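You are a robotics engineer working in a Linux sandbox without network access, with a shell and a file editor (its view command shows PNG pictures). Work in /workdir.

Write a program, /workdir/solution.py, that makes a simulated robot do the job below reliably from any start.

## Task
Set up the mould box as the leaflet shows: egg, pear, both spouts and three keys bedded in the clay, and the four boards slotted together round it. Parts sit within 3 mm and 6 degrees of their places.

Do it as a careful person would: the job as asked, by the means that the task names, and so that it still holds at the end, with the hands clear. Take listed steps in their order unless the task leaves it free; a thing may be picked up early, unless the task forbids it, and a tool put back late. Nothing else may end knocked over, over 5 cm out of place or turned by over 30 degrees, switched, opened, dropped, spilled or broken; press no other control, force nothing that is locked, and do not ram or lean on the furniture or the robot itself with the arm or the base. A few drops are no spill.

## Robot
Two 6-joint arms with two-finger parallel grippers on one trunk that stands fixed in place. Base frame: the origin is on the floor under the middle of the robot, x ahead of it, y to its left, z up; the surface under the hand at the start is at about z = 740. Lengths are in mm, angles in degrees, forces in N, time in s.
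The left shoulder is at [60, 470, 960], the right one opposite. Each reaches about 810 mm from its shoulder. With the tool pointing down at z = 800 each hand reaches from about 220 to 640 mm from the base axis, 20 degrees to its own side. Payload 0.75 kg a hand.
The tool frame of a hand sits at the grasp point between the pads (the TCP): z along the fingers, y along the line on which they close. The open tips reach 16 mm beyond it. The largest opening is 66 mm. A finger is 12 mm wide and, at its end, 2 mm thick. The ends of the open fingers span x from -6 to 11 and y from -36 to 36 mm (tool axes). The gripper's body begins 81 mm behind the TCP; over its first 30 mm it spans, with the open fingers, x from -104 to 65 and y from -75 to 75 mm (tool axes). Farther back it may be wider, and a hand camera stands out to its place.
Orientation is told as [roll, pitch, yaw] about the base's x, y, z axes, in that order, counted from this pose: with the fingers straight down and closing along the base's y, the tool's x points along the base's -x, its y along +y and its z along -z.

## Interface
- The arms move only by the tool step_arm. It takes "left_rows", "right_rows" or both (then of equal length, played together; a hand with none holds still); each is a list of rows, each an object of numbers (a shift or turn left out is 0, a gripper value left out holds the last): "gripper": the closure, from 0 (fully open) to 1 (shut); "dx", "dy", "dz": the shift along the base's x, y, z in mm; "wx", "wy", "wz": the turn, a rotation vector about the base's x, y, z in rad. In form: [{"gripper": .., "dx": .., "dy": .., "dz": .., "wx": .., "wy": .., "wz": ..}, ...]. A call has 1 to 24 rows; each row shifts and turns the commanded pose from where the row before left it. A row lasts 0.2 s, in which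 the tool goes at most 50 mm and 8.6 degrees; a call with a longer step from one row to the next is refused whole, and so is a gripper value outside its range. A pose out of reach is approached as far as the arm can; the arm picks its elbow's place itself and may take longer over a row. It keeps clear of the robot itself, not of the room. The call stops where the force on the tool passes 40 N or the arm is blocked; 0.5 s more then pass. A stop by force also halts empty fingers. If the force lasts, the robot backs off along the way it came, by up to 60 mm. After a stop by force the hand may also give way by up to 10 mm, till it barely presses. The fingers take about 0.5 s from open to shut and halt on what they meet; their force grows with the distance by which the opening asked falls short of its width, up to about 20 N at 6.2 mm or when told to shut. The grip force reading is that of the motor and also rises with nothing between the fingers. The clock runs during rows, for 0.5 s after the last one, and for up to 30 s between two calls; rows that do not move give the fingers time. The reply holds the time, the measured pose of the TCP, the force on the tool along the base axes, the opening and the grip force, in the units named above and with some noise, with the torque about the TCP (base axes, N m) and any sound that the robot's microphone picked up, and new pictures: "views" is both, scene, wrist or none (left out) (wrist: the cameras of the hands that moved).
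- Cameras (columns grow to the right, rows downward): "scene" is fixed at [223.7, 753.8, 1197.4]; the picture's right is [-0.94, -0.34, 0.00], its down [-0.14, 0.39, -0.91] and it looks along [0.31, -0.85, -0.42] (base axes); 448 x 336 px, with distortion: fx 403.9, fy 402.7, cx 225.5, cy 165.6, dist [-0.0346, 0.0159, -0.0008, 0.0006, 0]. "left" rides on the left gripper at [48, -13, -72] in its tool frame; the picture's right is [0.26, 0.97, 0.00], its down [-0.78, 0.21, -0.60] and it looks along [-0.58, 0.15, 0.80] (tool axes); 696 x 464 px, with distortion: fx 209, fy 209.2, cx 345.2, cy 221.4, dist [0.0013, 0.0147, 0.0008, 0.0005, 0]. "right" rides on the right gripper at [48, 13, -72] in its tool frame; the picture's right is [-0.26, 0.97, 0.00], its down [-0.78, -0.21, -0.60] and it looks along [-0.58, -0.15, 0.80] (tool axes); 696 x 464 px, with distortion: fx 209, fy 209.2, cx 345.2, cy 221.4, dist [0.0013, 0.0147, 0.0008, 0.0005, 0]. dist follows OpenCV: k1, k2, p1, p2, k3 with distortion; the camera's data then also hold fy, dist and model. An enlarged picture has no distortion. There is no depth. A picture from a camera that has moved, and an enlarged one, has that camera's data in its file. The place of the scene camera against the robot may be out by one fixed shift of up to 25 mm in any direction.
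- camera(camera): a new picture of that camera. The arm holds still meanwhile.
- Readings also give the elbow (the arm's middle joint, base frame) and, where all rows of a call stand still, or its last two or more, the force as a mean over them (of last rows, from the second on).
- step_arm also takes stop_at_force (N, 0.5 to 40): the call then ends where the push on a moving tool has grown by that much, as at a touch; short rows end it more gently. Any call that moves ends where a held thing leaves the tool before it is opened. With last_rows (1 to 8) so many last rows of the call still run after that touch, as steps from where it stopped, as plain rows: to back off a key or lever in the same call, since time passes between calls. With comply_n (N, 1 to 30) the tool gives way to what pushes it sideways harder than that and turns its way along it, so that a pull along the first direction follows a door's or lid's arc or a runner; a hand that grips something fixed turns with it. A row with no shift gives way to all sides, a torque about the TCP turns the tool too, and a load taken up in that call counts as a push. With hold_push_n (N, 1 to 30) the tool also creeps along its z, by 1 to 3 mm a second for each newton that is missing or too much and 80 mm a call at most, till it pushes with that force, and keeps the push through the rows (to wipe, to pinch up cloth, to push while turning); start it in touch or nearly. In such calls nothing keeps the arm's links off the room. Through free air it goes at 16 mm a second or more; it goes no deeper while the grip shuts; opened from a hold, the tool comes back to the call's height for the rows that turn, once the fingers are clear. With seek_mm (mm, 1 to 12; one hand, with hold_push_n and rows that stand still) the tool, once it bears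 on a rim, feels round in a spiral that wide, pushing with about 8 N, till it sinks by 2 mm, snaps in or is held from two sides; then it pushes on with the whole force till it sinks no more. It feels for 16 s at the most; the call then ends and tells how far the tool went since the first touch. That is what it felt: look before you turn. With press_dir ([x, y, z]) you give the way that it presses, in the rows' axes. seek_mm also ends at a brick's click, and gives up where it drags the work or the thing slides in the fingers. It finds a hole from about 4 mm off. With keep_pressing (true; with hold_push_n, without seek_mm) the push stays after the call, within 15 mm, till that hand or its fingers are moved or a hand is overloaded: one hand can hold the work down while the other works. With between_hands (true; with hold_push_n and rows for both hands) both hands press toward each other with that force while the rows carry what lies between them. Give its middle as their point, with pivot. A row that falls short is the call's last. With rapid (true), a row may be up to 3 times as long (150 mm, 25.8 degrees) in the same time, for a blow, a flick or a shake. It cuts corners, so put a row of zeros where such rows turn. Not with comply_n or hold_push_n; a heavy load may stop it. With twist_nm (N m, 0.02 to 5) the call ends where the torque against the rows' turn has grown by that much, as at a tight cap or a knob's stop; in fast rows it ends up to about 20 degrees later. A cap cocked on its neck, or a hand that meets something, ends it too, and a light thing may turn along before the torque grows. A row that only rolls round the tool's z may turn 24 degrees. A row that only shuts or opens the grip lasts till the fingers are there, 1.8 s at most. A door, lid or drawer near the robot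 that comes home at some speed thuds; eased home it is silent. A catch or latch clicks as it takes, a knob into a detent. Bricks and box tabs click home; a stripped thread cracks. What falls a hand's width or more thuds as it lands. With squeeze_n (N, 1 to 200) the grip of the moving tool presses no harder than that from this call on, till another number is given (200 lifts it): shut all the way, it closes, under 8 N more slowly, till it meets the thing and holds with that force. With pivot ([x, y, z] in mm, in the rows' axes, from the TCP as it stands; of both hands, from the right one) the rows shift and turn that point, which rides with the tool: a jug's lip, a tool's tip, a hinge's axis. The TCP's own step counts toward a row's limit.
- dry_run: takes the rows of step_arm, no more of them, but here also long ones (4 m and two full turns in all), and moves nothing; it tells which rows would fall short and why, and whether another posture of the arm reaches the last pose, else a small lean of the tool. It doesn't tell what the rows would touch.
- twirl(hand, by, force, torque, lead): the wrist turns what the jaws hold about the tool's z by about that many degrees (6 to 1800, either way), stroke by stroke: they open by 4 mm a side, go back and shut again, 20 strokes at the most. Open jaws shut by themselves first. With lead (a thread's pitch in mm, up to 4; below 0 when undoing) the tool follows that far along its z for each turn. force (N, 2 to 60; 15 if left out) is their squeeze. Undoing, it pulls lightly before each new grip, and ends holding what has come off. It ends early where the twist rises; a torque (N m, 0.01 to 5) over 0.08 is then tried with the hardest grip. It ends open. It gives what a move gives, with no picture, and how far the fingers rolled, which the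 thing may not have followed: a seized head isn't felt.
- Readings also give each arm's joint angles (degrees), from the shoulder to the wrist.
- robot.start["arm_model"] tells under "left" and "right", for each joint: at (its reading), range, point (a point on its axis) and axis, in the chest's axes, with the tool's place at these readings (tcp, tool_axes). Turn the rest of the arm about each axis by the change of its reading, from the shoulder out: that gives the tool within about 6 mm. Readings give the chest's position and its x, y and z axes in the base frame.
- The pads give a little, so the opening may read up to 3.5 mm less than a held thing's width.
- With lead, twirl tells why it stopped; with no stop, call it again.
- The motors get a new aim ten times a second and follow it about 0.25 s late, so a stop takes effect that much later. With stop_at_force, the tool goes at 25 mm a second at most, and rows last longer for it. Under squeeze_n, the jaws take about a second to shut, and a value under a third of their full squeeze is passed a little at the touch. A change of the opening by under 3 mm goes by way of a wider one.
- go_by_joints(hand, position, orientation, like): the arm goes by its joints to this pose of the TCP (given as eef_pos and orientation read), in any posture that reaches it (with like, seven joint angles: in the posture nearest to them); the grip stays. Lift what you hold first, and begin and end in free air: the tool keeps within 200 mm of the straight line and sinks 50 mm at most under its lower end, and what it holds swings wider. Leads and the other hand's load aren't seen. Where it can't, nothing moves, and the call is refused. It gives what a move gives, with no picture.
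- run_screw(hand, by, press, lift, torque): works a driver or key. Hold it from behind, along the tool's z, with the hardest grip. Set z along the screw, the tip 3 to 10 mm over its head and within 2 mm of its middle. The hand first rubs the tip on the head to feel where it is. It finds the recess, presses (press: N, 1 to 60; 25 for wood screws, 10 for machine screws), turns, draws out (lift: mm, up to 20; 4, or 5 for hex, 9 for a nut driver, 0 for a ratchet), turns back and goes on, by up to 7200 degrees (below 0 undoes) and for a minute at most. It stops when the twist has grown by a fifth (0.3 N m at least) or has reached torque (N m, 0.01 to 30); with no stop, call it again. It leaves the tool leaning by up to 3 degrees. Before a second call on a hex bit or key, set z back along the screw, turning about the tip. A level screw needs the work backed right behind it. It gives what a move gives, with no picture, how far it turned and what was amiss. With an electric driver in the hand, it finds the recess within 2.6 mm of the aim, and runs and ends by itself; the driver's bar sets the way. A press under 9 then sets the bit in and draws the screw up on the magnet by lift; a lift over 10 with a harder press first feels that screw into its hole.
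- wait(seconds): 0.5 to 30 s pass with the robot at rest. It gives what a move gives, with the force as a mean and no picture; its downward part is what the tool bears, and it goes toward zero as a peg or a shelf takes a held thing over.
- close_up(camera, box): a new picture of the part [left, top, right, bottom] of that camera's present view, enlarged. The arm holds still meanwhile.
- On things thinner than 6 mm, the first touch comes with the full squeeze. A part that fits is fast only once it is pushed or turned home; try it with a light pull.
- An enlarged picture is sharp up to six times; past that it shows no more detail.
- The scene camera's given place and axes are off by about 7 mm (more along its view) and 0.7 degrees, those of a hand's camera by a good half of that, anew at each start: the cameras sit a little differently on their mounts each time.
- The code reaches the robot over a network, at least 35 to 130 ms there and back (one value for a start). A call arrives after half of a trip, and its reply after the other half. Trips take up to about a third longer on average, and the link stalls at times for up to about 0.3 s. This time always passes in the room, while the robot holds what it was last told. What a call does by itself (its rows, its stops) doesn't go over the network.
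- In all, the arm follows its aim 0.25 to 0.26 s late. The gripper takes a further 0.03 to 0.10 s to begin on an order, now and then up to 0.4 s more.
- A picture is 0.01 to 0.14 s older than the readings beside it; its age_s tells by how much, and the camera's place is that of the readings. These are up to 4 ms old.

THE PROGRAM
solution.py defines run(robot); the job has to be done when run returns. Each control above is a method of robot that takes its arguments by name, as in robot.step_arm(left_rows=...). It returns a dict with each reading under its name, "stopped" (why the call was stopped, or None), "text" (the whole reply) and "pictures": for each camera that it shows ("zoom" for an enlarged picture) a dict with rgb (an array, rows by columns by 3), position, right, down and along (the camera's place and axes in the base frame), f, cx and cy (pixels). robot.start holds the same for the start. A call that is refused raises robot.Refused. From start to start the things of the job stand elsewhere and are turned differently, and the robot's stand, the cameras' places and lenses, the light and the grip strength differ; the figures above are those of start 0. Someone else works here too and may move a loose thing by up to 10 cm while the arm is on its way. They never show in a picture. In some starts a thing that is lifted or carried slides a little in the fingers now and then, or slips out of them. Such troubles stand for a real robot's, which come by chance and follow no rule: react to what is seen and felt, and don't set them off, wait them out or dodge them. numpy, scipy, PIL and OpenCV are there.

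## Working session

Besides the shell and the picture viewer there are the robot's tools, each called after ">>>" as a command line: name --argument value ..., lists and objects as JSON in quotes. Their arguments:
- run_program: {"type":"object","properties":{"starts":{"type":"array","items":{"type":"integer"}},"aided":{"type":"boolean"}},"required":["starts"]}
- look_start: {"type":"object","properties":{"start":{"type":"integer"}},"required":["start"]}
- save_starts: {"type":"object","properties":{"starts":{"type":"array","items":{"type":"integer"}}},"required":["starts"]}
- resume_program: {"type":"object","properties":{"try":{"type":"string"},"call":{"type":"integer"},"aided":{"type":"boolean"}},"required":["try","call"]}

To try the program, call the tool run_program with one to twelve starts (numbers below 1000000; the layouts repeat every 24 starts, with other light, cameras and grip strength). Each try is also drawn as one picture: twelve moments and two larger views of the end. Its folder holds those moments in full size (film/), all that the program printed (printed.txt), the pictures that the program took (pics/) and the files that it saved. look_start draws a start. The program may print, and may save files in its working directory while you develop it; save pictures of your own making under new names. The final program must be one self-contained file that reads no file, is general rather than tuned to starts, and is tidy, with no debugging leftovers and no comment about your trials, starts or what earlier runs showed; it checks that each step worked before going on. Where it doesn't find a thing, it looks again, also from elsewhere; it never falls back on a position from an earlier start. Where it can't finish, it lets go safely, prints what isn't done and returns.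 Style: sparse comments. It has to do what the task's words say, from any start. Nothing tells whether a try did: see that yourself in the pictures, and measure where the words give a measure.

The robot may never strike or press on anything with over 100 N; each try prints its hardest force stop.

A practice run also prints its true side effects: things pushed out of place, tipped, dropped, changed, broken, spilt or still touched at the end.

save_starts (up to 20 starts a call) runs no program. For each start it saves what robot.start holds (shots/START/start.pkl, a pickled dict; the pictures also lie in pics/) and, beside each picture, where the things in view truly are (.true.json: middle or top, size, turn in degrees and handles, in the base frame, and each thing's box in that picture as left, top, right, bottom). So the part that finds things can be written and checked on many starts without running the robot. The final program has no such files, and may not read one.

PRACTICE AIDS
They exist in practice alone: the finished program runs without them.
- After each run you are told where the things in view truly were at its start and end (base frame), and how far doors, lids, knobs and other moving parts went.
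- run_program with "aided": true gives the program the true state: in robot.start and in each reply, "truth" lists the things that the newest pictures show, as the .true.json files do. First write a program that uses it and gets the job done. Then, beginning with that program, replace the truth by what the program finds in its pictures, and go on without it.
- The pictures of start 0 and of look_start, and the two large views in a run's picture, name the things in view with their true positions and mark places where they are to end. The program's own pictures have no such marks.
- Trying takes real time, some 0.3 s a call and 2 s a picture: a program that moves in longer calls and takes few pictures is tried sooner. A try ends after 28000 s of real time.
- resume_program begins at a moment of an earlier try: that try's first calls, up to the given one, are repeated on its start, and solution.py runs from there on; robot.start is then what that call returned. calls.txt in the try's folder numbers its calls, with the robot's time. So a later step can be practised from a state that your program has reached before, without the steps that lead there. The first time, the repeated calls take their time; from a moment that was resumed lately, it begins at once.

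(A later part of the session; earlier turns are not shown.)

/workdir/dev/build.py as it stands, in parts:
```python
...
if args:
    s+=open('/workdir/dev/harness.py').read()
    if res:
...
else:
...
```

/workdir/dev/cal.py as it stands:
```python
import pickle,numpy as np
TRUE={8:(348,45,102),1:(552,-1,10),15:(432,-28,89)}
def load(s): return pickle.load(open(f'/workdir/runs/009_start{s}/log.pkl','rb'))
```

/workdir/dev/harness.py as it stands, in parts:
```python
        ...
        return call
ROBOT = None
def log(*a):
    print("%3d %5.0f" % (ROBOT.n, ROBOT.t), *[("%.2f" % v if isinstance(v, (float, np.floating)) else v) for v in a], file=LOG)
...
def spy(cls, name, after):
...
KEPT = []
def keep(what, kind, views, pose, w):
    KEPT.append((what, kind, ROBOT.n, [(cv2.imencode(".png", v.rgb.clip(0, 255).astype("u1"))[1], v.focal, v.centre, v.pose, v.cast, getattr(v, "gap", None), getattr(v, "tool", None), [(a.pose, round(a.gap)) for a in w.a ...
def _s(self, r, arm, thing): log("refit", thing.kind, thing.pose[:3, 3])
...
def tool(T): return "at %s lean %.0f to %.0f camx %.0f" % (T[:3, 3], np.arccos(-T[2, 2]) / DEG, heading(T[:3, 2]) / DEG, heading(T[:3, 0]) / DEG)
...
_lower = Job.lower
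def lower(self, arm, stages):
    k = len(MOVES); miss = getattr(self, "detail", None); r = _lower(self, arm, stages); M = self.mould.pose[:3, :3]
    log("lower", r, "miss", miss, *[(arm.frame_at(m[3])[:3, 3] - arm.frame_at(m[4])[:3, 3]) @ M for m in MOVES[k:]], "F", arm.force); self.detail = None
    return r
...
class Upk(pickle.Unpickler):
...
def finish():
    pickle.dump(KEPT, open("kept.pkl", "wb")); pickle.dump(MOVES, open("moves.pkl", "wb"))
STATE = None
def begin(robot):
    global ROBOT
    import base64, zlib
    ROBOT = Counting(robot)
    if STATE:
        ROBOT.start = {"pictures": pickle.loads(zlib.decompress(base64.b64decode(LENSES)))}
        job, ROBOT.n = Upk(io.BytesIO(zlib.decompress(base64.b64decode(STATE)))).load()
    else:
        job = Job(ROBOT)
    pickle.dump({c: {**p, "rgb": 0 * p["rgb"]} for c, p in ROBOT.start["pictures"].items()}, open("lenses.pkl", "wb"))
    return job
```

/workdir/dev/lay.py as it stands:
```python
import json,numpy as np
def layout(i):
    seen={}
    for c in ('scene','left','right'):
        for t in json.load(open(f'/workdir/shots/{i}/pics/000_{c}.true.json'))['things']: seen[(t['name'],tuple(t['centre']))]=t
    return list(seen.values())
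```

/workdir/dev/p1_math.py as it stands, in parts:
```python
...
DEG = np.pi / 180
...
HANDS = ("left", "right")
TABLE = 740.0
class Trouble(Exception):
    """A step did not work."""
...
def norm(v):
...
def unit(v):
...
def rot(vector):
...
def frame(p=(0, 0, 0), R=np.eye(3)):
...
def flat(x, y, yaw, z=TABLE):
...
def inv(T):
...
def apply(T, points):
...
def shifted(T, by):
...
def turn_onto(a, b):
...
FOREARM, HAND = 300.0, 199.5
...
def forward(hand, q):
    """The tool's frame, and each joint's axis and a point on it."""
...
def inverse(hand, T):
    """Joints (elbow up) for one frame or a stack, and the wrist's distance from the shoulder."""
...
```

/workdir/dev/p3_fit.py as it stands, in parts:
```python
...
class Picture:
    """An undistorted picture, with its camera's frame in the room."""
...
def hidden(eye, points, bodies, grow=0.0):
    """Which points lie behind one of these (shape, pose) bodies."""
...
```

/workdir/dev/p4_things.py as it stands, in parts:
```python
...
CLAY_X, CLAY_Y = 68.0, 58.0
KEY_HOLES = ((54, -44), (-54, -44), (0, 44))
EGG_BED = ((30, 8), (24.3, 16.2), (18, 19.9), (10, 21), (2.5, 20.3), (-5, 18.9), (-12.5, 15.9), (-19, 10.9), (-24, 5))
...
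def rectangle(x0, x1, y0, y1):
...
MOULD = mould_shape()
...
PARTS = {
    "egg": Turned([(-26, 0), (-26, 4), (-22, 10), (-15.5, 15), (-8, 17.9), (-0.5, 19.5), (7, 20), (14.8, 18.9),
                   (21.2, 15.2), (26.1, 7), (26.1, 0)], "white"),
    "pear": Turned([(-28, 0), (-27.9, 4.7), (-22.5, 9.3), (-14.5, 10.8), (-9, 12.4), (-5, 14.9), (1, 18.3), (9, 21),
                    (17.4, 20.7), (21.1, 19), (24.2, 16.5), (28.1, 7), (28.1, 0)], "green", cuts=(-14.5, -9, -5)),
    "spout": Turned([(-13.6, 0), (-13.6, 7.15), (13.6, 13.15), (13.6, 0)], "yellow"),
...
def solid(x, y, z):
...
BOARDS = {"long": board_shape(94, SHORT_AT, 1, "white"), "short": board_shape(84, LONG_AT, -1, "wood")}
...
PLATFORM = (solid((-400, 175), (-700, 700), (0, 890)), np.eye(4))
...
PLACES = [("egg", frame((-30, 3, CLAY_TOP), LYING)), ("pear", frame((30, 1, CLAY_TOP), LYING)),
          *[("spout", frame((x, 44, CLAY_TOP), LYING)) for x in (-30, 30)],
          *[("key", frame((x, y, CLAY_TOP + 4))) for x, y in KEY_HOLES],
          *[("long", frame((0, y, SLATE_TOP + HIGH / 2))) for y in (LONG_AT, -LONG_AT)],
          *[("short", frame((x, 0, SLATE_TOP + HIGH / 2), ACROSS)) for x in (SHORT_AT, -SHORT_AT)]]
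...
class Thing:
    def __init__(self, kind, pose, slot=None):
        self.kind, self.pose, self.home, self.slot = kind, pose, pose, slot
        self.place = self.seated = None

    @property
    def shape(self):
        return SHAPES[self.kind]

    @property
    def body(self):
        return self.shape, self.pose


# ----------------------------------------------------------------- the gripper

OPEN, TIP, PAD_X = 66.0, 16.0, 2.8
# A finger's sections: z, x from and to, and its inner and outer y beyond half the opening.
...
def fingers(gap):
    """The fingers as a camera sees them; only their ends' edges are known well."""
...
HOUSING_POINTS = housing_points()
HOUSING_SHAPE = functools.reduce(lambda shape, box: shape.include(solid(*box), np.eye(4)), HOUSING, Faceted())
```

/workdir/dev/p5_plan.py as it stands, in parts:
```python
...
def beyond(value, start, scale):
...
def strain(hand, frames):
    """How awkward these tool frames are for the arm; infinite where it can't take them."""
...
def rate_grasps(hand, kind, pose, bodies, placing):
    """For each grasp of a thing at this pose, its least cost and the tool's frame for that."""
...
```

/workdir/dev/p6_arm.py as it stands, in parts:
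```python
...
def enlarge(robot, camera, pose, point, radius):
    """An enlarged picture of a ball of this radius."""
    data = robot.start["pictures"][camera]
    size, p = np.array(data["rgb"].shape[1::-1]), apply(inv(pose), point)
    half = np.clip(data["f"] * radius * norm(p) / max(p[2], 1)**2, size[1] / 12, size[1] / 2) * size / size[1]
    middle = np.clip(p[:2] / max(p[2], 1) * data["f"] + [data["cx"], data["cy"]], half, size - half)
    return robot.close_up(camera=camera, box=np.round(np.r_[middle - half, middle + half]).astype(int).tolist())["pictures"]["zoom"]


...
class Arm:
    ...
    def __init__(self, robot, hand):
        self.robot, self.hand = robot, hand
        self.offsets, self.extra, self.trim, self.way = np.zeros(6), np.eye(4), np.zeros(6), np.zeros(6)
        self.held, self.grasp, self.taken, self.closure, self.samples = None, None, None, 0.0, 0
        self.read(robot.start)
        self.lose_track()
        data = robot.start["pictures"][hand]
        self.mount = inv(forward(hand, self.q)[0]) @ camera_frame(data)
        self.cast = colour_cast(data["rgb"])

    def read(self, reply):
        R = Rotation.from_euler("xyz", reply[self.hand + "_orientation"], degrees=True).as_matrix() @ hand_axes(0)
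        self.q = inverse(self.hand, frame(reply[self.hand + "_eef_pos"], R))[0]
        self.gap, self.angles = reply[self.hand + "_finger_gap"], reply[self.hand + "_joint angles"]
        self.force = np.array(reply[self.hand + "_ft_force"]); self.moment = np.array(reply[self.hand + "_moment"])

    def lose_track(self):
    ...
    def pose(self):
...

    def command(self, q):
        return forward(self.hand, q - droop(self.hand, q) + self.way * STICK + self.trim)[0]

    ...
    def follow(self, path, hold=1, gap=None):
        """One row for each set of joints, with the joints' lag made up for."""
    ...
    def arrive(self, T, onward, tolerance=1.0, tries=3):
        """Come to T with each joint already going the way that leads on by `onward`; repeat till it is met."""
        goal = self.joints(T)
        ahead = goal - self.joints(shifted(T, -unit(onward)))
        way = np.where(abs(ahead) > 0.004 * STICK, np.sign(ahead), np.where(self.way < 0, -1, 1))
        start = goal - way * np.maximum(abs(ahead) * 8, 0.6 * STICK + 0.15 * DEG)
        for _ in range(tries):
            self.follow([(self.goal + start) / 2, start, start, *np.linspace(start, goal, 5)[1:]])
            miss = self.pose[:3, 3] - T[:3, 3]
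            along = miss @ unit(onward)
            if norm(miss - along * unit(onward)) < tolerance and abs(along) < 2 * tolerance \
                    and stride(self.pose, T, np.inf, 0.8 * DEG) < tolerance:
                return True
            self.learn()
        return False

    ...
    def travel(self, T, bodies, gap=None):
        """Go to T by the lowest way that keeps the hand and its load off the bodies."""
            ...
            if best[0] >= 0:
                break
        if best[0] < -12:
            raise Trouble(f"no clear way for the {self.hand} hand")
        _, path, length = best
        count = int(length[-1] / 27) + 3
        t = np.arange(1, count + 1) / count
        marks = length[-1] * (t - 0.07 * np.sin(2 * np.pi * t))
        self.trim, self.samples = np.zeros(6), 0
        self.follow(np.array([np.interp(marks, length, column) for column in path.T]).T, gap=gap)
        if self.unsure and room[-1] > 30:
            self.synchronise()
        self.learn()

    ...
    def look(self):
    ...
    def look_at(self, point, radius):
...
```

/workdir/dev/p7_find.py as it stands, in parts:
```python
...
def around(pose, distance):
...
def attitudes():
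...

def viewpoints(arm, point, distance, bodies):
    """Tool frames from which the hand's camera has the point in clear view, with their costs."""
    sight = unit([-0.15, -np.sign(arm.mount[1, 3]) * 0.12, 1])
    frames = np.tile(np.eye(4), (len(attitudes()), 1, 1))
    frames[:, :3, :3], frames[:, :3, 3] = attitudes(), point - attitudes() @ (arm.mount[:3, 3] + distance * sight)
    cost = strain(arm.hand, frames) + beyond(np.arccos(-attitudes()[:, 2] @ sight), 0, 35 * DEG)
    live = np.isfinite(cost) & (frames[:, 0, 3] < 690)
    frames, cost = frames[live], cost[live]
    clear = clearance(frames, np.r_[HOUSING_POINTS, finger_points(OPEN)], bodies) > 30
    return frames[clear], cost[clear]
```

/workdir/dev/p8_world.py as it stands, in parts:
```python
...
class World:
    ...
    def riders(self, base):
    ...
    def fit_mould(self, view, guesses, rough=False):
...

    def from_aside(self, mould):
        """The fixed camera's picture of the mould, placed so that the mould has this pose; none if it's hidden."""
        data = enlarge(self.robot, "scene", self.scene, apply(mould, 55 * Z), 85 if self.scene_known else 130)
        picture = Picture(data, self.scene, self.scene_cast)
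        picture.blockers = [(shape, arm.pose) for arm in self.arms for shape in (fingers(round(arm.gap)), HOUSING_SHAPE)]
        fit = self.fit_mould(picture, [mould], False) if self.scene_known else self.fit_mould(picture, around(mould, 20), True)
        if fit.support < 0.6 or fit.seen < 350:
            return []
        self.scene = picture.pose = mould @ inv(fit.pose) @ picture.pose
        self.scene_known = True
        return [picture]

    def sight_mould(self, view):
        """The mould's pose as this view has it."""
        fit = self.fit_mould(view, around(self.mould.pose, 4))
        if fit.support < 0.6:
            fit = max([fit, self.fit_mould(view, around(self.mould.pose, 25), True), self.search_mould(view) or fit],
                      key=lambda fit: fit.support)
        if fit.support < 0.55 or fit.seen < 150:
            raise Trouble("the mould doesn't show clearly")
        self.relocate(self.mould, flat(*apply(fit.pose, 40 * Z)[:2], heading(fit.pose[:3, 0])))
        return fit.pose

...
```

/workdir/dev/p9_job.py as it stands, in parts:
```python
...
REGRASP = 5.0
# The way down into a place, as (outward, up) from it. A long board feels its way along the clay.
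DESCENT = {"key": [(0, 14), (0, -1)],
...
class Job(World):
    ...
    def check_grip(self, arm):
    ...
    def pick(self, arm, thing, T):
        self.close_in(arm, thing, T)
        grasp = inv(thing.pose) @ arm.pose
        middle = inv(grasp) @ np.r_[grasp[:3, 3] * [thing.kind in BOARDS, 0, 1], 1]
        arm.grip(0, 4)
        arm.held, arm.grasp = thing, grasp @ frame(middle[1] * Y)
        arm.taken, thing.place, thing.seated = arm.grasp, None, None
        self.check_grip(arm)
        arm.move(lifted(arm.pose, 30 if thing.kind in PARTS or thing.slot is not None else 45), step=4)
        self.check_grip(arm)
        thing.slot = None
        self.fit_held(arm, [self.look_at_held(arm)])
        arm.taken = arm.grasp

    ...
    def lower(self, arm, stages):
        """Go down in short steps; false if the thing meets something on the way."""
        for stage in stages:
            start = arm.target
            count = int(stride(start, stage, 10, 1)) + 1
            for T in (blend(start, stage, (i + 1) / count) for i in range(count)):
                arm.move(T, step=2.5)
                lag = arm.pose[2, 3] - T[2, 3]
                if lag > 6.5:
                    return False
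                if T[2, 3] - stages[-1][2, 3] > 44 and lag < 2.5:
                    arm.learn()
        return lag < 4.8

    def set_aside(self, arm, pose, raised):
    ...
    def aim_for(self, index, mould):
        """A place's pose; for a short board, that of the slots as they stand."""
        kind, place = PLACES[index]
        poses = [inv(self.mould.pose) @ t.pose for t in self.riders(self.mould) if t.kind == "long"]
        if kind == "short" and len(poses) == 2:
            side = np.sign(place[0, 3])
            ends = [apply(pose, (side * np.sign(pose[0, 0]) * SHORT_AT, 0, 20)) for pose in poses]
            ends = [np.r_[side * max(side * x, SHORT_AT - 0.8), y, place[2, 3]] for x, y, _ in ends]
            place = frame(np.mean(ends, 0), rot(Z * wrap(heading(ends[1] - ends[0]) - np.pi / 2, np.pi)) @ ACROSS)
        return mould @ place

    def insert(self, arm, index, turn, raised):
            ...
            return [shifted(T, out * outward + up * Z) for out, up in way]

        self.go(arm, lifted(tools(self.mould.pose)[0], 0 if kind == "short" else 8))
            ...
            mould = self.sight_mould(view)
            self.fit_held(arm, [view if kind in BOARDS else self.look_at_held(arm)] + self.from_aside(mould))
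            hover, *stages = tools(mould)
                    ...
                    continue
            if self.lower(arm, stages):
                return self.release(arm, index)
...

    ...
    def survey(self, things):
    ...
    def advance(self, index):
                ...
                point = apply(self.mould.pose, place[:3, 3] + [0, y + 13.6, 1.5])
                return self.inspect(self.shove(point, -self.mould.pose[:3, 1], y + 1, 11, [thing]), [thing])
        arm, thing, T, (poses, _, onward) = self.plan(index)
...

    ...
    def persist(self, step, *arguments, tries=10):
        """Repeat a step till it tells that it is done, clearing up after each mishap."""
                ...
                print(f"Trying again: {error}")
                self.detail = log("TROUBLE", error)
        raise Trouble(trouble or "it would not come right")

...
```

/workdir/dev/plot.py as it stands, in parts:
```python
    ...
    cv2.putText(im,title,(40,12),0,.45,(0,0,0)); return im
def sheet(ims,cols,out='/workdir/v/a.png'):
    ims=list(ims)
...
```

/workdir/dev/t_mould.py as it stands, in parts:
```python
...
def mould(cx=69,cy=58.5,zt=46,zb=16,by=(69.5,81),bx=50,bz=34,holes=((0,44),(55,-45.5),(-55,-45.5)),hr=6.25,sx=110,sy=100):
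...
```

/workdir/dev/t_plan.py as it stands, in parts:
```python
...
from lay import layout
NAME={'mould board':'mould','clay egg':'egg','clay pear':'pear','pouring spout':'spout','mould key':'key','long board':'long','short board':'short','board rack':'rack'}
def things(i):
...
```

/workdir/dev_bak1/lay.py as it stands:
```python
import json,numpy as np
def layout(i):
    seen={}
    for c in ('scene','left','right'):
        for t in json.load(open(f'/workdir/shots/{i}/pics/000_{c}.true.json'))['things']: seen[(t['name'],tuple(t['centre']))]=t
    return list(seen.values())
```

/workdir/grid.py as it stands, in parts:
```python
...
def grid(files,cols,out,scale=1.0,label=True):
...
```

```bash
cd /workdir/dev; cat > t_map.py <<'E'
from lib import *
from lay import layout
ims=[]
COL={'mould board':(80,80,200),'clay egg':(160,160,160),'clay pear':(0,140,0),'pouring spout':(0,200,230),'mould key':(0,0,255),'long board':(120,120,120),'short board':(30,100,160),'board rack':(30,100,160)}
for i in range(24):
    im=np.full((330,480,3),255,'u1'); f=lambda p:(int(240-p[1]*.42),int(330-(p[0]-130)*.42))
    cv2.line(im,f((175,-600)),f((175,600)),(0,0,0))
    for t in layout(i):
        R=rot(Z*t['yaw']*DEG); s=np.array(t['size'])/2
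        P=[np.array(t['centre'])+R@[a*s[0],b*s[1],0] for a,b in((1,1),(1,-1),(-1,-1),(-1,1))]
        cv2.polylines(im,[np.int32([f(p) for p in P])],True,COL.get(t['name'],(200,120,0)),2 if t['name'] in COL and s[0]<25 else 1,cv2.LINE_AA)
        if t['name']=='mould board': cv2.line(im,f(t['centre']),f(np.array(t['centre'])+R[:,1]*60),(80,80,200))
    cv2.putText(im,str(i),(5,25),0,.9,(0,0,0),2); cv2.rectangle(im,(0,0),(479,329),(0,0,0)); ims.append(im)
grid(ims,4,'/workdir/v/a.png')
E
python3 t_map.py
```

```text
(no output)
```

View /workdir/v/a.png

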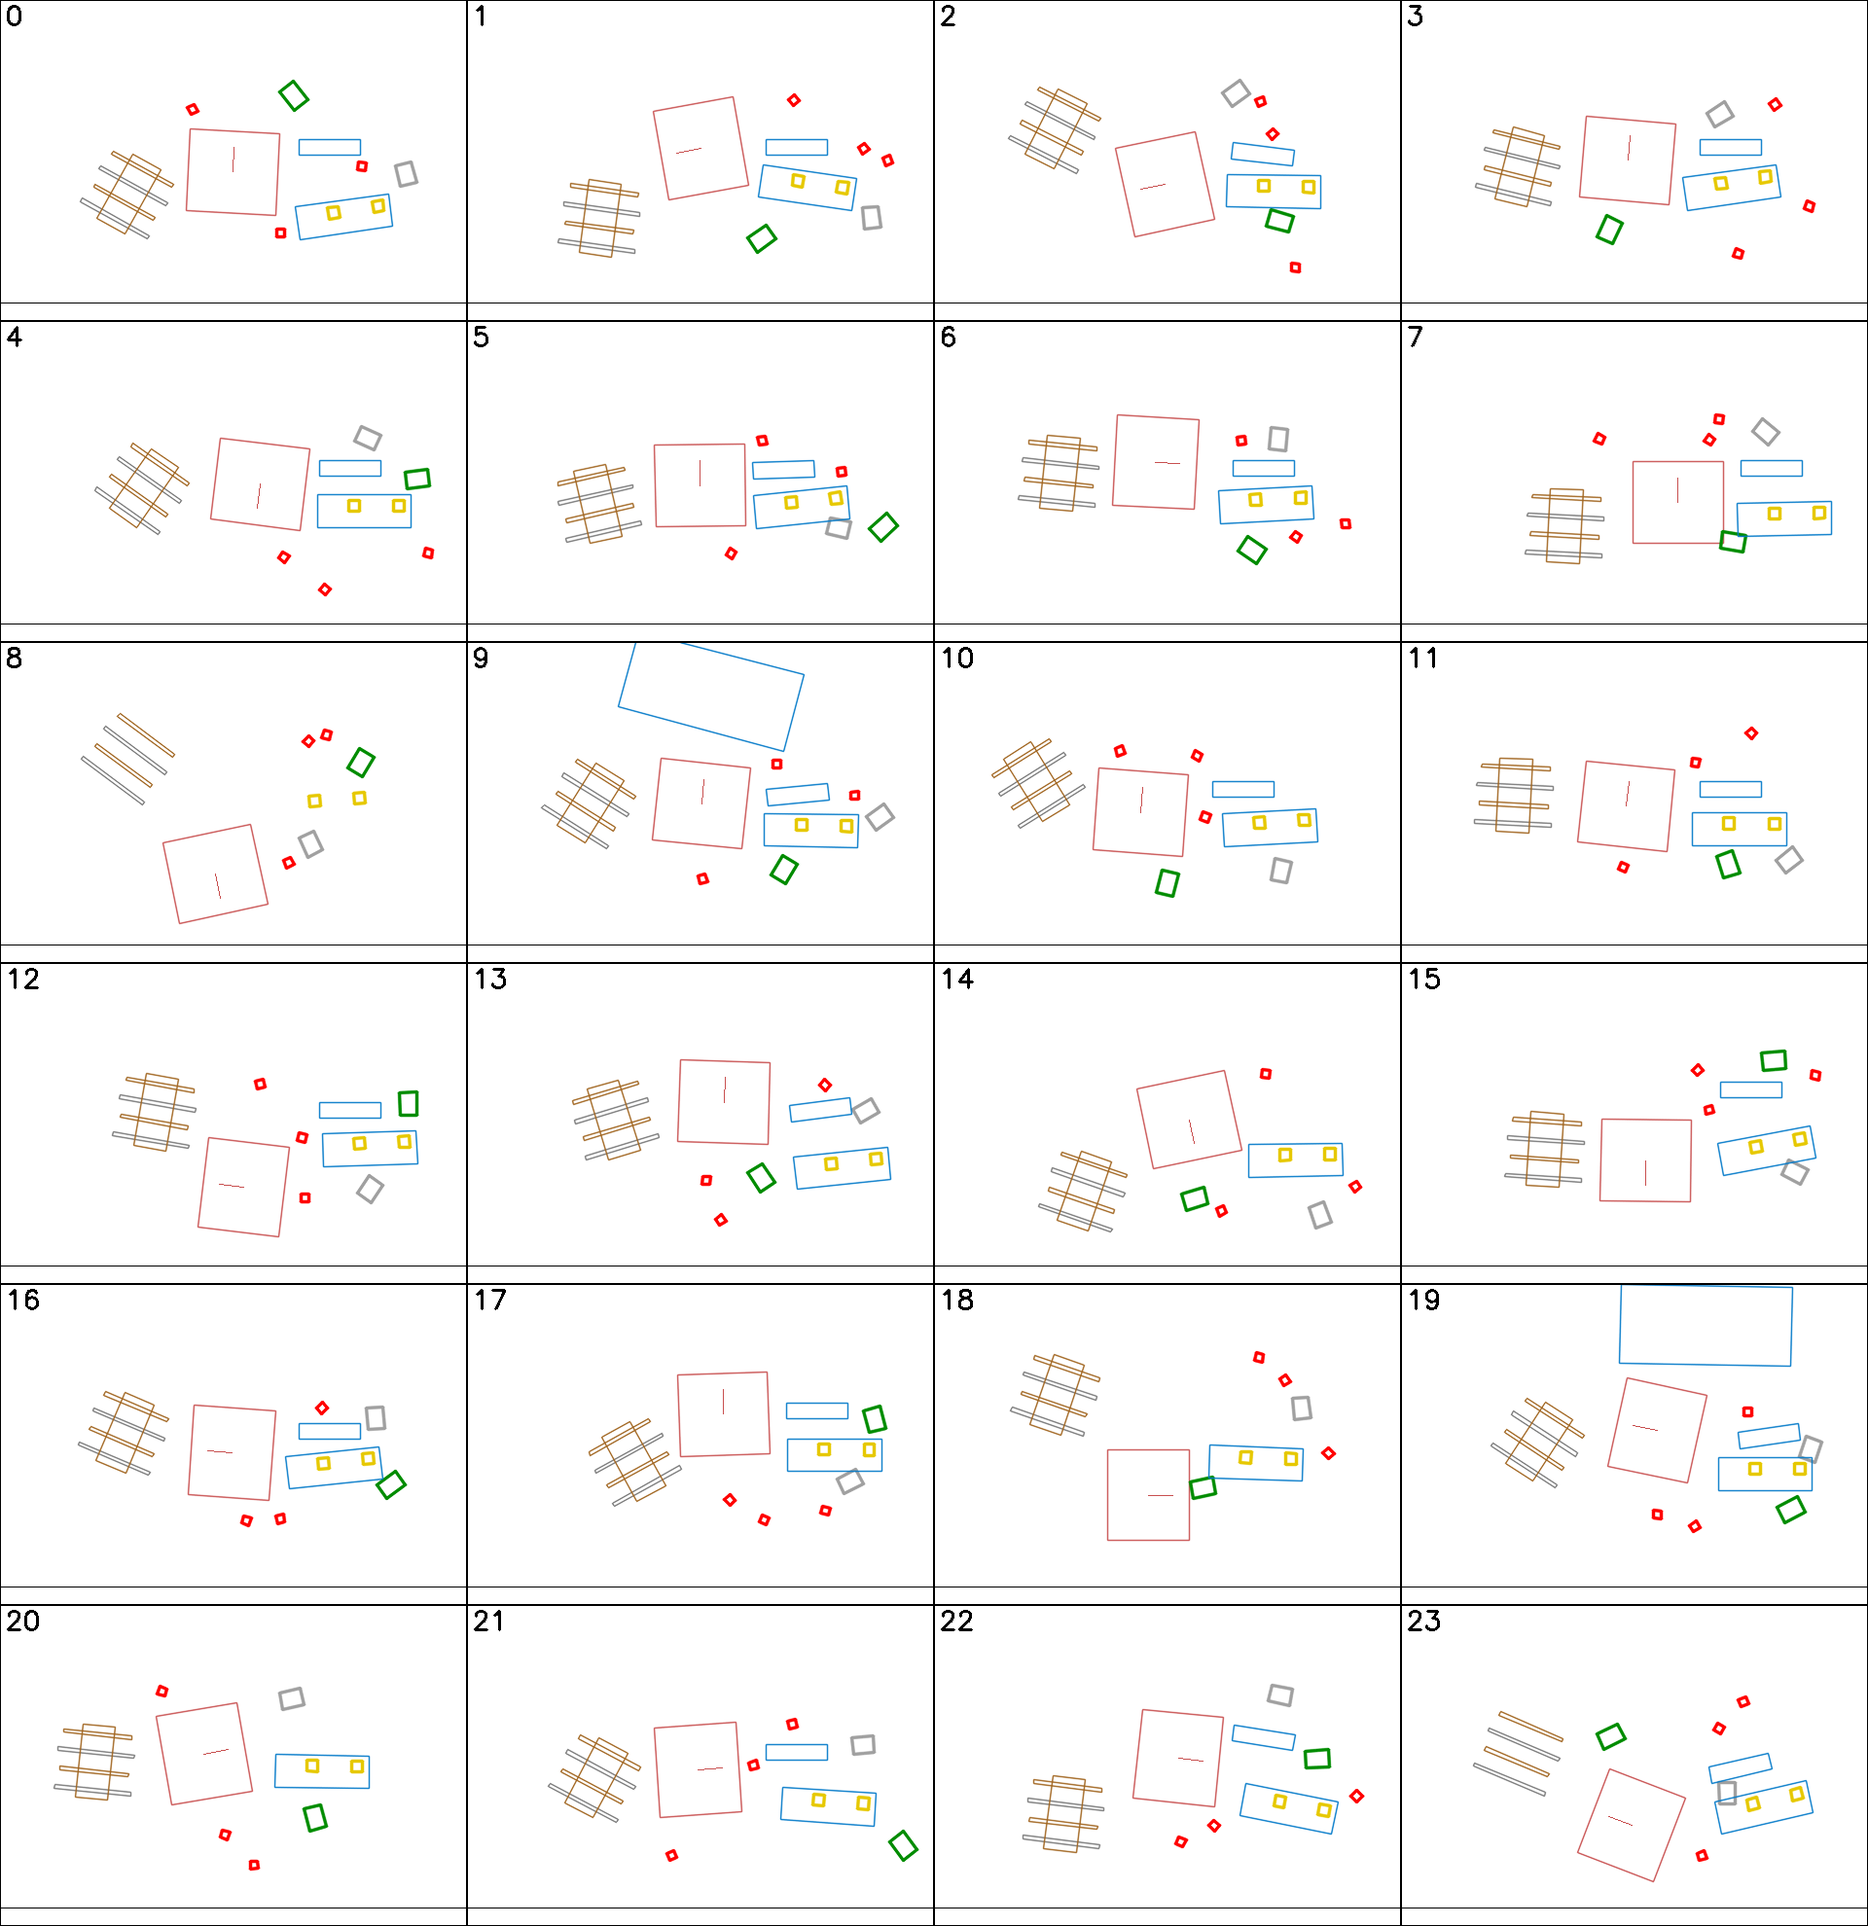

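```bash
cd /workdir/dev; cat > t_draw.py <<'E'
from t_plan import *
f=lambda v:'%4.1f'%min(v,99) if np.isfinite(v) else '   X'
for i in range(24):
    W=things(i); M=next(t for t in W if t.kind=='mould')
    side=min((X,-X,Y,-Y),key=lambda s:M.pose[0,:3]@s); way=M.pose[:3,:3]@side
    o='%2d %s %s'%(i,M.pose[:2,3],'y' if side[1] else 'x')
    def free(ts):
        for d in range(0,130,5):
            P=inv(shifted(M.pose,d*way))
            if any((abs(apply(P,apply(t.pose,t.shape.tips))[:,:2])<[113,103]).all(1).any() for t in ts): return d
        return 130
    o+=' free parts %3d rack %3d |'%(free([t for t in W if t.kind in PARTS]),free([t for t in W if t.kind in BOARDS]))
    for d in (0,38,80,120):
        P=shifted(M.pose,way*d)
        c=np.array([[rate_grasps(h,k,P@p,[(MOULD,P),PLATFORM],True)[0].min() for h in HANDS] for k,p in PLACES[7:]])
        o+=' L'+f(c[:,0].max())+' any'+f(c.min(1).max())+' |'
    print(o,flush=True)
E
python3 t_draw.py
```

```text
 0 [495.   1.] y free parts 130 rack 130 | L 6.1 any 3.1 | L 4.0 any 1.6 | L 2.4 any 0.8 | L 2.0 any 0.4 |
 1 [552.  -1.] x free parts 115 rack 130 | L   X any 7.8 | L   X any 4.2 | L   X any 2.0 | L   X any 1.2 |
 2 [465.   6.] x free parts 130 rack 130 | L   X any 1.3 | L   X any 0.8 | L   X any 0.5 | L   X any 0.4 |
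 3 [523.  16.] y free parts  45 rack 130 | L   X any 6.4 | L 3.7 any 2.8 | L 1.8 any 1.4 | L 1.2 any 0.6 |
 4 [516. -65.] y free parts  60 rack 130 | L   X any 1.7 | L   X any 0.9 | L13.9 any 0.4 | L 8.5 any 0.2 |
 5 [513.   1.] y free parts  55 rack 130 | L   X any 5.8 | L 7.8 any 2.3 | L 4.9 any 1.1 | L 3.4 any 0.6 |
 6 [570.  29.] x free parts 130 rack 130 | L   X any   X | L   X any   X | L 4.4 any 4.4 | L 1.7 any 1.7 |
 7 [ 471. -107.] y free parts   0 rack 130 | L   X any 0.6 | L   X any 0.3 | L   X any 0.1 | L   X any 0.0 |
 8 [348.  45.] y free parts 130 rack 130 | L 1.6 any 0.0 | L 1.5 any 0.4 | L 5.3 any 4.9 | L   X any   X |
 9 [520.  -3.] y free parts  75 rack 130 | L   X any 4.1 | L 5.2 any 1.9 | L 2.4 any 1.1 | L 1.6 any 0.6 |
10 [499.  65.] y free parts  40 rack 130 | L 2.6 any 2.6 | L 1.0 any 1.0 | L 0.5 any 0.5 | L 0.2 any 0.2 |
11 [514.  20.] y free parts  40 rack 130 | L10.2 any 4.9 | L 3.0 any 2.3 | L 1.4 any 1.2 | L 0.9 any 0.4 |
12 [367. -25.] x free parts 130 rack 130 | L 2.9 any 0.2 | L 2.2 any 0.4 | L 1.9 any 1.9 | L   X any   X |
13 [575. -58.] y free parts  55 rack 130 | L   X any   X | L   X any 4.7 | L   X any 1.7 | L   X any 0.7 |
14 [532. -53.] y free parts  70 rack 130 | L   X any 6.5 | L   X any 3.7 | L   X any 1.5 | L   X any 0.4 |
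15 [432. -28.] y free parts 130 rack 130 | L 9.2 any 0.7 | L 6.9 any 0.4 | L 7.3 any 0.1 | L 5.8 any 0.4 |
16 [503.   4.] x free parts  45 rack 130 | L 9.7 any 4.9 | L 3.7 any 2.3 | L 1.6 any 1.2 | L 0.9 any 0.7 |
17 [597. -57.] y free parts 100 rack  20 | L   X any   X | L   X any   X | L   X any 3.7 | L   X any 1.4 |
18 [399.  46.] x free parts 130 rack 130 | L 0.6 any 0.4 | L 0.2 any 0.2 | L 0.4 any 0.4 | L   X any   X |
19 [557. -56.] x free parts  80 rack 130 | L   X any 4.5 | L   X any 2.1 | L   X any 1.2 | L 7.8 any 0.7 |
20 [551.  72.] x free parts  85 rack 130 | L 6.1 any 4.0 | L 3.6 any 1.8 | L 2.3 any 1.0 | L 1.7 any 0.5 |
21 [512.   6.] x free parts  85 rack 130 | L10.9 any 5.3 | L 7.1 any 2.5 | L 4.2 any 1.2 | L 2.9 any 0.7 |
22 [541. -27.] x free parts  35 rack 130 | L   X any 6.7 | L   X any 3.1 | L 5.8 any 1.5 | L 2.3 any 0.8 |
23 [376.   7.] x free parts 130 rack 130 | L 2.0 any 0.3 | L 0.7 any 0.2 | L 0.4 any 0.4 | L   X any   X |
```

```bash
cd /workdir/runs/022_start15; grep -nE "delivery station [1-9]|refit|TROUBLE" log.txt | awk -F: '$1>150' | sed 's/array//g; s/np.float64//g' | cut -c1-130 | sed -n '14,50p'
```

```text
467:822  1231 TROUBLE the short doesn't go into its place
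468:822  1231 delivery station 12 of 18 raised 0.00 at [366.1 124.2 815.5] lean 13 to 6 camx -1
473:835  1258 refit short [373.3 122.5 782.1]
519:928  1411 TROUBLE the short doesn't go into its place
520:928  1411 delivery station 12 of 18 raised 0.00 at [365.8 124.3 816.6] lean 12 to 4 camx -1
525:941  1437 refit short [369.8 123.6 783.5]
569:1035  1584 TROUBLE the short doesn't go into its place
570:1035  1584 delivery station 12 of 18 raised 0.00 at [367.  124.2 815.9] lean 12 to 6 camx -1
575:1048  1610 refit short [367.8 124.9 784.8]
624:1140  1778 TROUBLE a pose is out of the left arm's reach
625:1141  1780 delivery station 12 of 18 raised 0.00 at [370.3 124.3 812.4] lean 10 to 118 camx 0
630:1152  1800 TROUBLE the short is not where it was
632:1156  1813 refit short [517.8 216.3 789.1]
700:1273  2029 TROUBLE the short doesn't go into its place
701:1273  2029 delivery station 12 of 18 raised 0.00 at [363.5 124.4 812.3] lean 24 to 3 camx -1
706:1284  2050 refit short [375.8 121.  790.8]
768:1384  2214 TROUBLE the short doesn't go into its place
769:1384  2214 delivery station 12 of 18 raised 0.00 at [362.1 124.2 812.9] lean 22 to 8 camx -2
774:1396  2237 refit short [371.  124.6 790.7]
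781:1407  2266 TROUBLE the mould doesn't show clearly
782:1407  2266 TROUBLE the mould doesn't show clearly
783:1407  2266 delivery station 12 of 18 raised 0.00 at [364.9 123.8 811.9] lean 14 to 1 camx -0
788:1420  2294 refit short [370.7 123.3 790.5]
795:1431  2324 TROUBLE the mould doesn't show clearly
796:1431  2324 delivery station 12 of 18 raised 0.00 at [363.4 123.9 812.4] lean 14 to 4 camx -0
801:1444  2352 refit short [370.8 123.1 789. ]
808:1455  2377 TROUBLE the mould doesn't show clearly
809:1455  2377 delivery station 12 of 18 raised 0.00 at [363.9 123.9 814.9] lean 13 to 4 camx -0
814:1467  2402 refit short [372.5 124.7 790.6]
843:1505  2465 TROUBLE the mould doesn't show clearly
844:1505  2465 delivery station 12 of 18 raised 0.00 at [357.8 124.4 809.1] lean 18 to 28 camx -2
845:1507  2470 TROUBLE the short doesn't show in the hand
846:1508  2473 delivery station 12 of 18 raised 0.00 at [357.8 124.4 809.1] lean 18 to 28 camx -2
847:1510  2474 TROUBLE the short doesn't show in the hand
848:1511  2477 delivery station 12 of 18 raised 0.00 at [357.8 124.4 809.1] lean 18 to 28 camx -2
849:1513  2479 TROUBLE the short doesn't show in the hand
850:1514  2481 delivery station 12 of 18 raised 0.00 at [357.8 124.4 809.1] lean 18 to 28 camx -2
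```

```bash
cd /workdir/dev; python3 - <<'E'
import re
def sub(f,a,b,n=1):
    s=open(f).read(); assert s.count(a)>=1,(f,a); assert n==0 or s.count(a)==n,(f,a,s.count(a)); open(f,'w').write(s.replace(a,b))
# arm
sub('p6_arm.py','''        self.held, self.grasp, self.taken, self.closure, self.samples = None, None, None, 0.0, 0
''','''        self.held, self.grasp, self.taken, self.closure, self.samples, self.watching = None, None, None, 0.0, 0, False
''')
sub('p6_arm.py','''        self.force = np.array(reply[self.hand + "_ft_force"]); self.moment = np.array(reply[self.hand + "_moment"])
''','''        self.force = np.array(reply[self.hand + "_ft_force"]); self.moment = np.array(reply[self.hand + "_moment"]); self.detail = 0
        if self.held:
            self.held.pose = self.pose @ inv(self.grasp)
''')
sub('p6_arm.py','''    def command(self, q):
''','''    @property
    def joint_points(self):
        """Elbow, wrist and grasp point."""
        return np.r_[forward(self.hand, self.q + self.offsets)[2][[2, 4]], [self.pose[:3, 3]]]

    @property
    def limbs(self):
        elbow, wrist, _ = self.joint_points
        return [(FOREARM_SHAPE, frame(elbow, turn_onto(Z, wrist - elbow))), (HOUSING_SHAPE, self.pose), (fingers(round(self.gap)), self.pose)]

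    def command(self, q):
''')
sub('p6_arm.py','''            along = miss @ unit(onward)
''','''            along = miss @ unit(onward)
            if norm(miss) > 11:
                raise Trouble(f"something is in the {self.hand} hand's way")
''')
sub('p6_arm.py','''        self.trim, self.samples = np.zeros(6), 0
        self.follow(''','''        self.trim, self.samples, self.watching = np.zeros(6), 0, False
        self.follow(''')
sub('p4_things.py','''HOUSING_SHAPE = functools''','''FOREARM_SHAPE = solid((-40, 40), (-40, 40), (-30, FOREARM + 30))
HOUSING_SHAPE = functools''')
sub('p4_things.py','KEY_HOLES = ((54, -44), (-54, -44), (0, 44))','KEY_HOLES = ((0, 44), (54, -44), (-54, -44))')
# viewpoints
sub('p7_find.py','''def viewpoints(arm, point, distance, bodies):''','''def viewpoints(arm, point, distance, bodies, slant=0.15):''')
sub('p7_find.py','''    sight = unit([-0.15, -np.sign(arm.mount[1, 3]) * 0.12, 1])''','''    sight = unit([-slant, -np.sign(arm.mount[1, 3]) * 0.12 * np.hypot(slant, 1), 1])''')
sub('p7_find.py','''    cost = strain(arm.hand, frames) + beyond(np.arccos(-attitudes()[:, 2] @ sight), 0, 35 * DEG)''','''    cost = strain(arm.hand, frames) + beyond(np.arccos(-attitudes()[:, 2] @ sight), slant - 0.15, 35 * DEG)''')
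s=open('p8_world.py').read()
a=s.index('    def from_aside'); b=s.index('    def sight_mould')
s=s[:a]+'''    def watch(self, arm):
        """Bring the other hand's camera to where it sees this hand's load from the side, and the mould with it."""
        other, point, bodies = self.other(arm), apply(self.mould.pose, 65 * Z), self.bodies() + arm.limbs + [arm.held.body]
        if other.watching or other.held:
            return
        found = [viewpoints(other, point, distance, bodies, slant) for distance in (340, 440) for slant in (0.45, 0.9)]
        frames, cost = (np.concatenate(part) for part in zip(*found))
        sights = point - (frames @ other.mount)[:, :3, 3]
        elbow, wrist, tip = arm.joint_points
        spine = np.r_[np.linspace(elbow, wrist, 6), np.linspace(wrist, tip, 5)]
        apart = np.min([norm((frames @ [0, 0, -back, 1])[:, None, :3] - spine).min(1) for back in (0, 100, 200)], 0)
        cost += (12 * (1 - abs(unit(sights) @ arm.pose[:3, 1]))**2 + norm(sights) / 150 + beyond(unit(sights)[:, 2], -0.6, 0.1)
                 + beyond(-apart, -300, 30) + 0.3 * abs(inverse(other.hand, frames)[0] - other.goal).max(1))
        cost[(apart < 240) | (frames[:, 2, 3] < TABLE + 130)] = np.inf
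        if np.isfinite(cost).any():
            other.travel(frames[cost.argmin()], bodies, OPEN)
            other.watching = True
            self.detail = log("watch", cost.min(), apart[cost.argmin()], sights[cost.argmin()], tool(frames[cost.argmin()]))

    def from_aside(self, arm, mould):
        """The watching hand's picture, or else the fixed camera's, placed so that the mould has this pose; none if it's hidden."""
        other = self.other(arm)
        if other.watching:
            picture, limbs = other.look_at(apply(mould, 70 * Z), 130), arm.limbs
        else:
            data = enlarge(self.robot, "scene", self.scene, apply(mould, 55 * Z), 85 if self.scene_known else 130)
            picture, limbs = Picture(data, self.scene, self.scene_cast), arm.limbs + other.limbs
        own, rough = picture.blockers, not (other.watching or self.scene_known)
        picture.blockers = own + limbs
        fit = self.fit_mould(picture, around(mould, 20 if rough else 4), rough)
        if fit.support < 0.6 or fit.seen < 350:
            return []
        move = mould @ inv(fit.pose)
        picture.pose, picture.blockers = move @ picture.pose, [(shape, move @ pose) for shape, pose in own] + limbs
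        if not other.watching:
            self.scene, self.scene_known = picture.pose, True
        return [picture]

'''+s[b:]
open('p8_world.py','w').write(s)
sub('p9_job.py','self.from_aside(mould)','self.from_aside(arm, mould)',2)
sub('p9_job.py','''            self.check_grip(arm)
            view = arm.look()
''','''            self.check_grip(arm)
            if failures or kind in BOARDS:
                self.watch(arm)
            view = arm.look()
''')
sub('p9_job.py','''    def lower(self, arm, stages):
        """Go down in short steps; false if the thing meets something on the way."""''','''    def lower(self, arm, stages, slack=4.8):
        """Go down in short steps; false if the thing meets something before the end."""''')
sub('p9_job.py','''                if lag > 6.5:
                    return False
''','''                if lag > 6.5:
                    return arm.pose[2, 3] - stages[-1][2, 3] < slack
''')
sub('p9_job.py','        return lag < 4.8\n','        return lag < slack\n')
sub('p9_job.py','if self.lower(arm, stages):','if self.lower(arm, stages, 11 if kind in BOARDS else 4.8):')
sub('p9_job.py','-self.mould.pose[:3, 1], y + 1, 11','-self.mould.pose[:3, 1], y + 2.2, 11')
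sub('harness.py','''def lower(self, arm, stages):''','''def lower(self, arm, stages, *a):''')
sub('harness.py','''_lower(self, arm, stages)''','''_lower(self, arm, stages, *a)''')
sub('harness.py','''            return r
        return call''','''            for t in r.get("truth") or []: TRUTH[t["name"]] = [u for u in r["truth"] if u["name"] == t["name"]]
            return r
        return call''')
sub('harness.py','ROBOT = None\n','ROBOT = None; TRUTH = {}\n')
sub('harness.py','''def keep(what, kind, views, pose, w):
''','''def against_truth(kind, pose, mould):
    name = {"long": "long board", "short": "short board", "key": "mould key", "spout": "pouring spout", "egg": "clay egg", "pear": "clay pear"}[kind]
    if name in TRUTH and "mould board" in TRUTH:
        m = TRUTH["mould board"][0]; M = flat(*m["centre"][:2], m["yaw"] * DEG); mine = apply(inv(mould), pose[:3, 3])
        t = min(TRUTH[name], key=lambda t: norm(apply(inv(M), t["centre"]) - mine))
        log("  truth: est-true", mine - apply(inv(M), t["centre"]), "est", mine, "tilt", t["tilt"])
LAST = {}
spy(World, "sight_mould", lambda self, r, view: LAST.update(mould=r))
def keep(what, kind, views, pose, w):
    if len(views) > 1: against_truth(kind, pose, LAST["mould"])
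''')
sub('harness.py','''(a.pose, round(a.gap)) for a in w.arms]''','''(a.pose, round(a.gap)) for a in w.arms if not a.watching]''')
sub('harness.py','''        job, ROBOT.n = Upk(io.BytesIO(zlib.decompress(base64.b64decode(STATE)))).load()
''','''        job, ROBOT.n = Upk(io.BytesIO(zlib.decompress(base64.b64decode(STATE)))).load()
        for a in job.arms: a.watching = getattr(a, "watching", False)
''')
sub('harness.py','''STATE = None
''','''STATE = None
class Enough(Exception): pass
COUNT = [0, 5]
def troubled(error):
    log("TROUBLE", error); COUNT[0] += 1
    if COUNT[0] >= COUNT[1]: raise Enough(str(error))
''')
sub('p9_job.py','self.detail = log("TROUBLE", error)','self.detail = troubled(error)')
E
cat > x_boards.py <<'E'


def run(robot):
    job = begin(robot); t0 = _time.process_time(); COUNT[1] = 2
    try:
        for index in range(7, 11): job.persist(job.advance, index)
        job.survey([t for t in job.riders(job.mould) if t.kind in BOARDS])
    except Enough as e: print("enough", e)
    finally:
        print(ROBOT.n, ROBOT.t, ROBOT.pics, "cpu", round(_time.process_time() - t0)); finish()
E
cd ..; python3 dev/build.py 022_start15:7 x_boards
```

```text
['324']
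1980 lines
```

>>> resume_program --try "022_start15" --call 324 --aided true

```text
start 15: the program ran to its end; ended at 874 s after 234 calls; force stops 0; side effects: none; picture: runs/023_start15/film.png
truly, at the start (base frame, mm): mould board middle [432.0, -28.0, 763.0], turned 89.0 degrees; clay egg middle [404.0, -392.0, 759.0], turned -27.0 degrees; pouring spout middle [465.0, -297.0, 774.0], turned -79.0 degrees; clay pear middle [677.0, -341.0, 757.0], turned -175.0 degrees; pouring spout middle [485.0, -405.0, 774.0], turned -79.0 degrees; mould key middle [653.0, -155.0, 753.0], turned -47.0 degrees; mould key middle [556.0, -183.0, 753.0], turned -166.0 degrees; mould key middle [641.0, -443.0, 753.0], turned -102.0 degrees; long board middle [390.0, 223.0, 788.0], turned -94.0 degrees; short board middle [436.0, 220.0, 788.0], turned -94.0 degrees; long board middle [482.0, 217.0, 788.0], turned -94.0 degrees; short board middle [528.0, 214.0, 788.0], turned -94.0 degrees; model rest middle [456.0, -324.0, 755.0], turned -79.0 degrees; key block middle [605.0, -285.0, 748.0], turned -90.0 degrees; board rack middle [459.0, 219.0, 754.0], turned -94.0 degrees
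truly, at the end (base frame, mm): mould board middle [432.0, -28.0, 763.0], turned 89.0 degrees; clay egg middle [429.0, -58.0, 786.0], turned 89.0 degrees; pouring spout middle [388.0, -57.0, 785.0], turned 89.0 degrees; clay pear middle [432.0, 2.0, 786.0], turned 89.0 degrees; pouring spout middle [388.0, 3.0, 785.0], turned 89.0 degrees; mould key middle [388.0, -27.0, 790.0], turned 10.0 degrees; mould key middle [476.0, 25.0, 790.0], turned -161.0 degrees; mould key middle [474.0, -83.0, 790.0], turned -49.0 degrees; long board middle [369.0, -28.0, 798.0], turned -91.0 degrees; short board middle [433.0, 45.0, 798.0], turned -1.0 degrees; long board middle [495.0, -30.0, 798.0], turned -91.0 degrees; short board middle [431.0, -102.0, 798.0], turned -1.0 degrees; model rest middle [455.0, -326.0, 755.0], turned -80.0 degrees; board rack middle [456.0, 218.0, 754.0], turned -94.0 degrees; key block middle [605.0, -285.0, 748.0], turned -90.0 degrees; leaflet middle [857.0, -75.0, 873.0], turned -76.0 degrees
558 873.8 57 cpu 21
```

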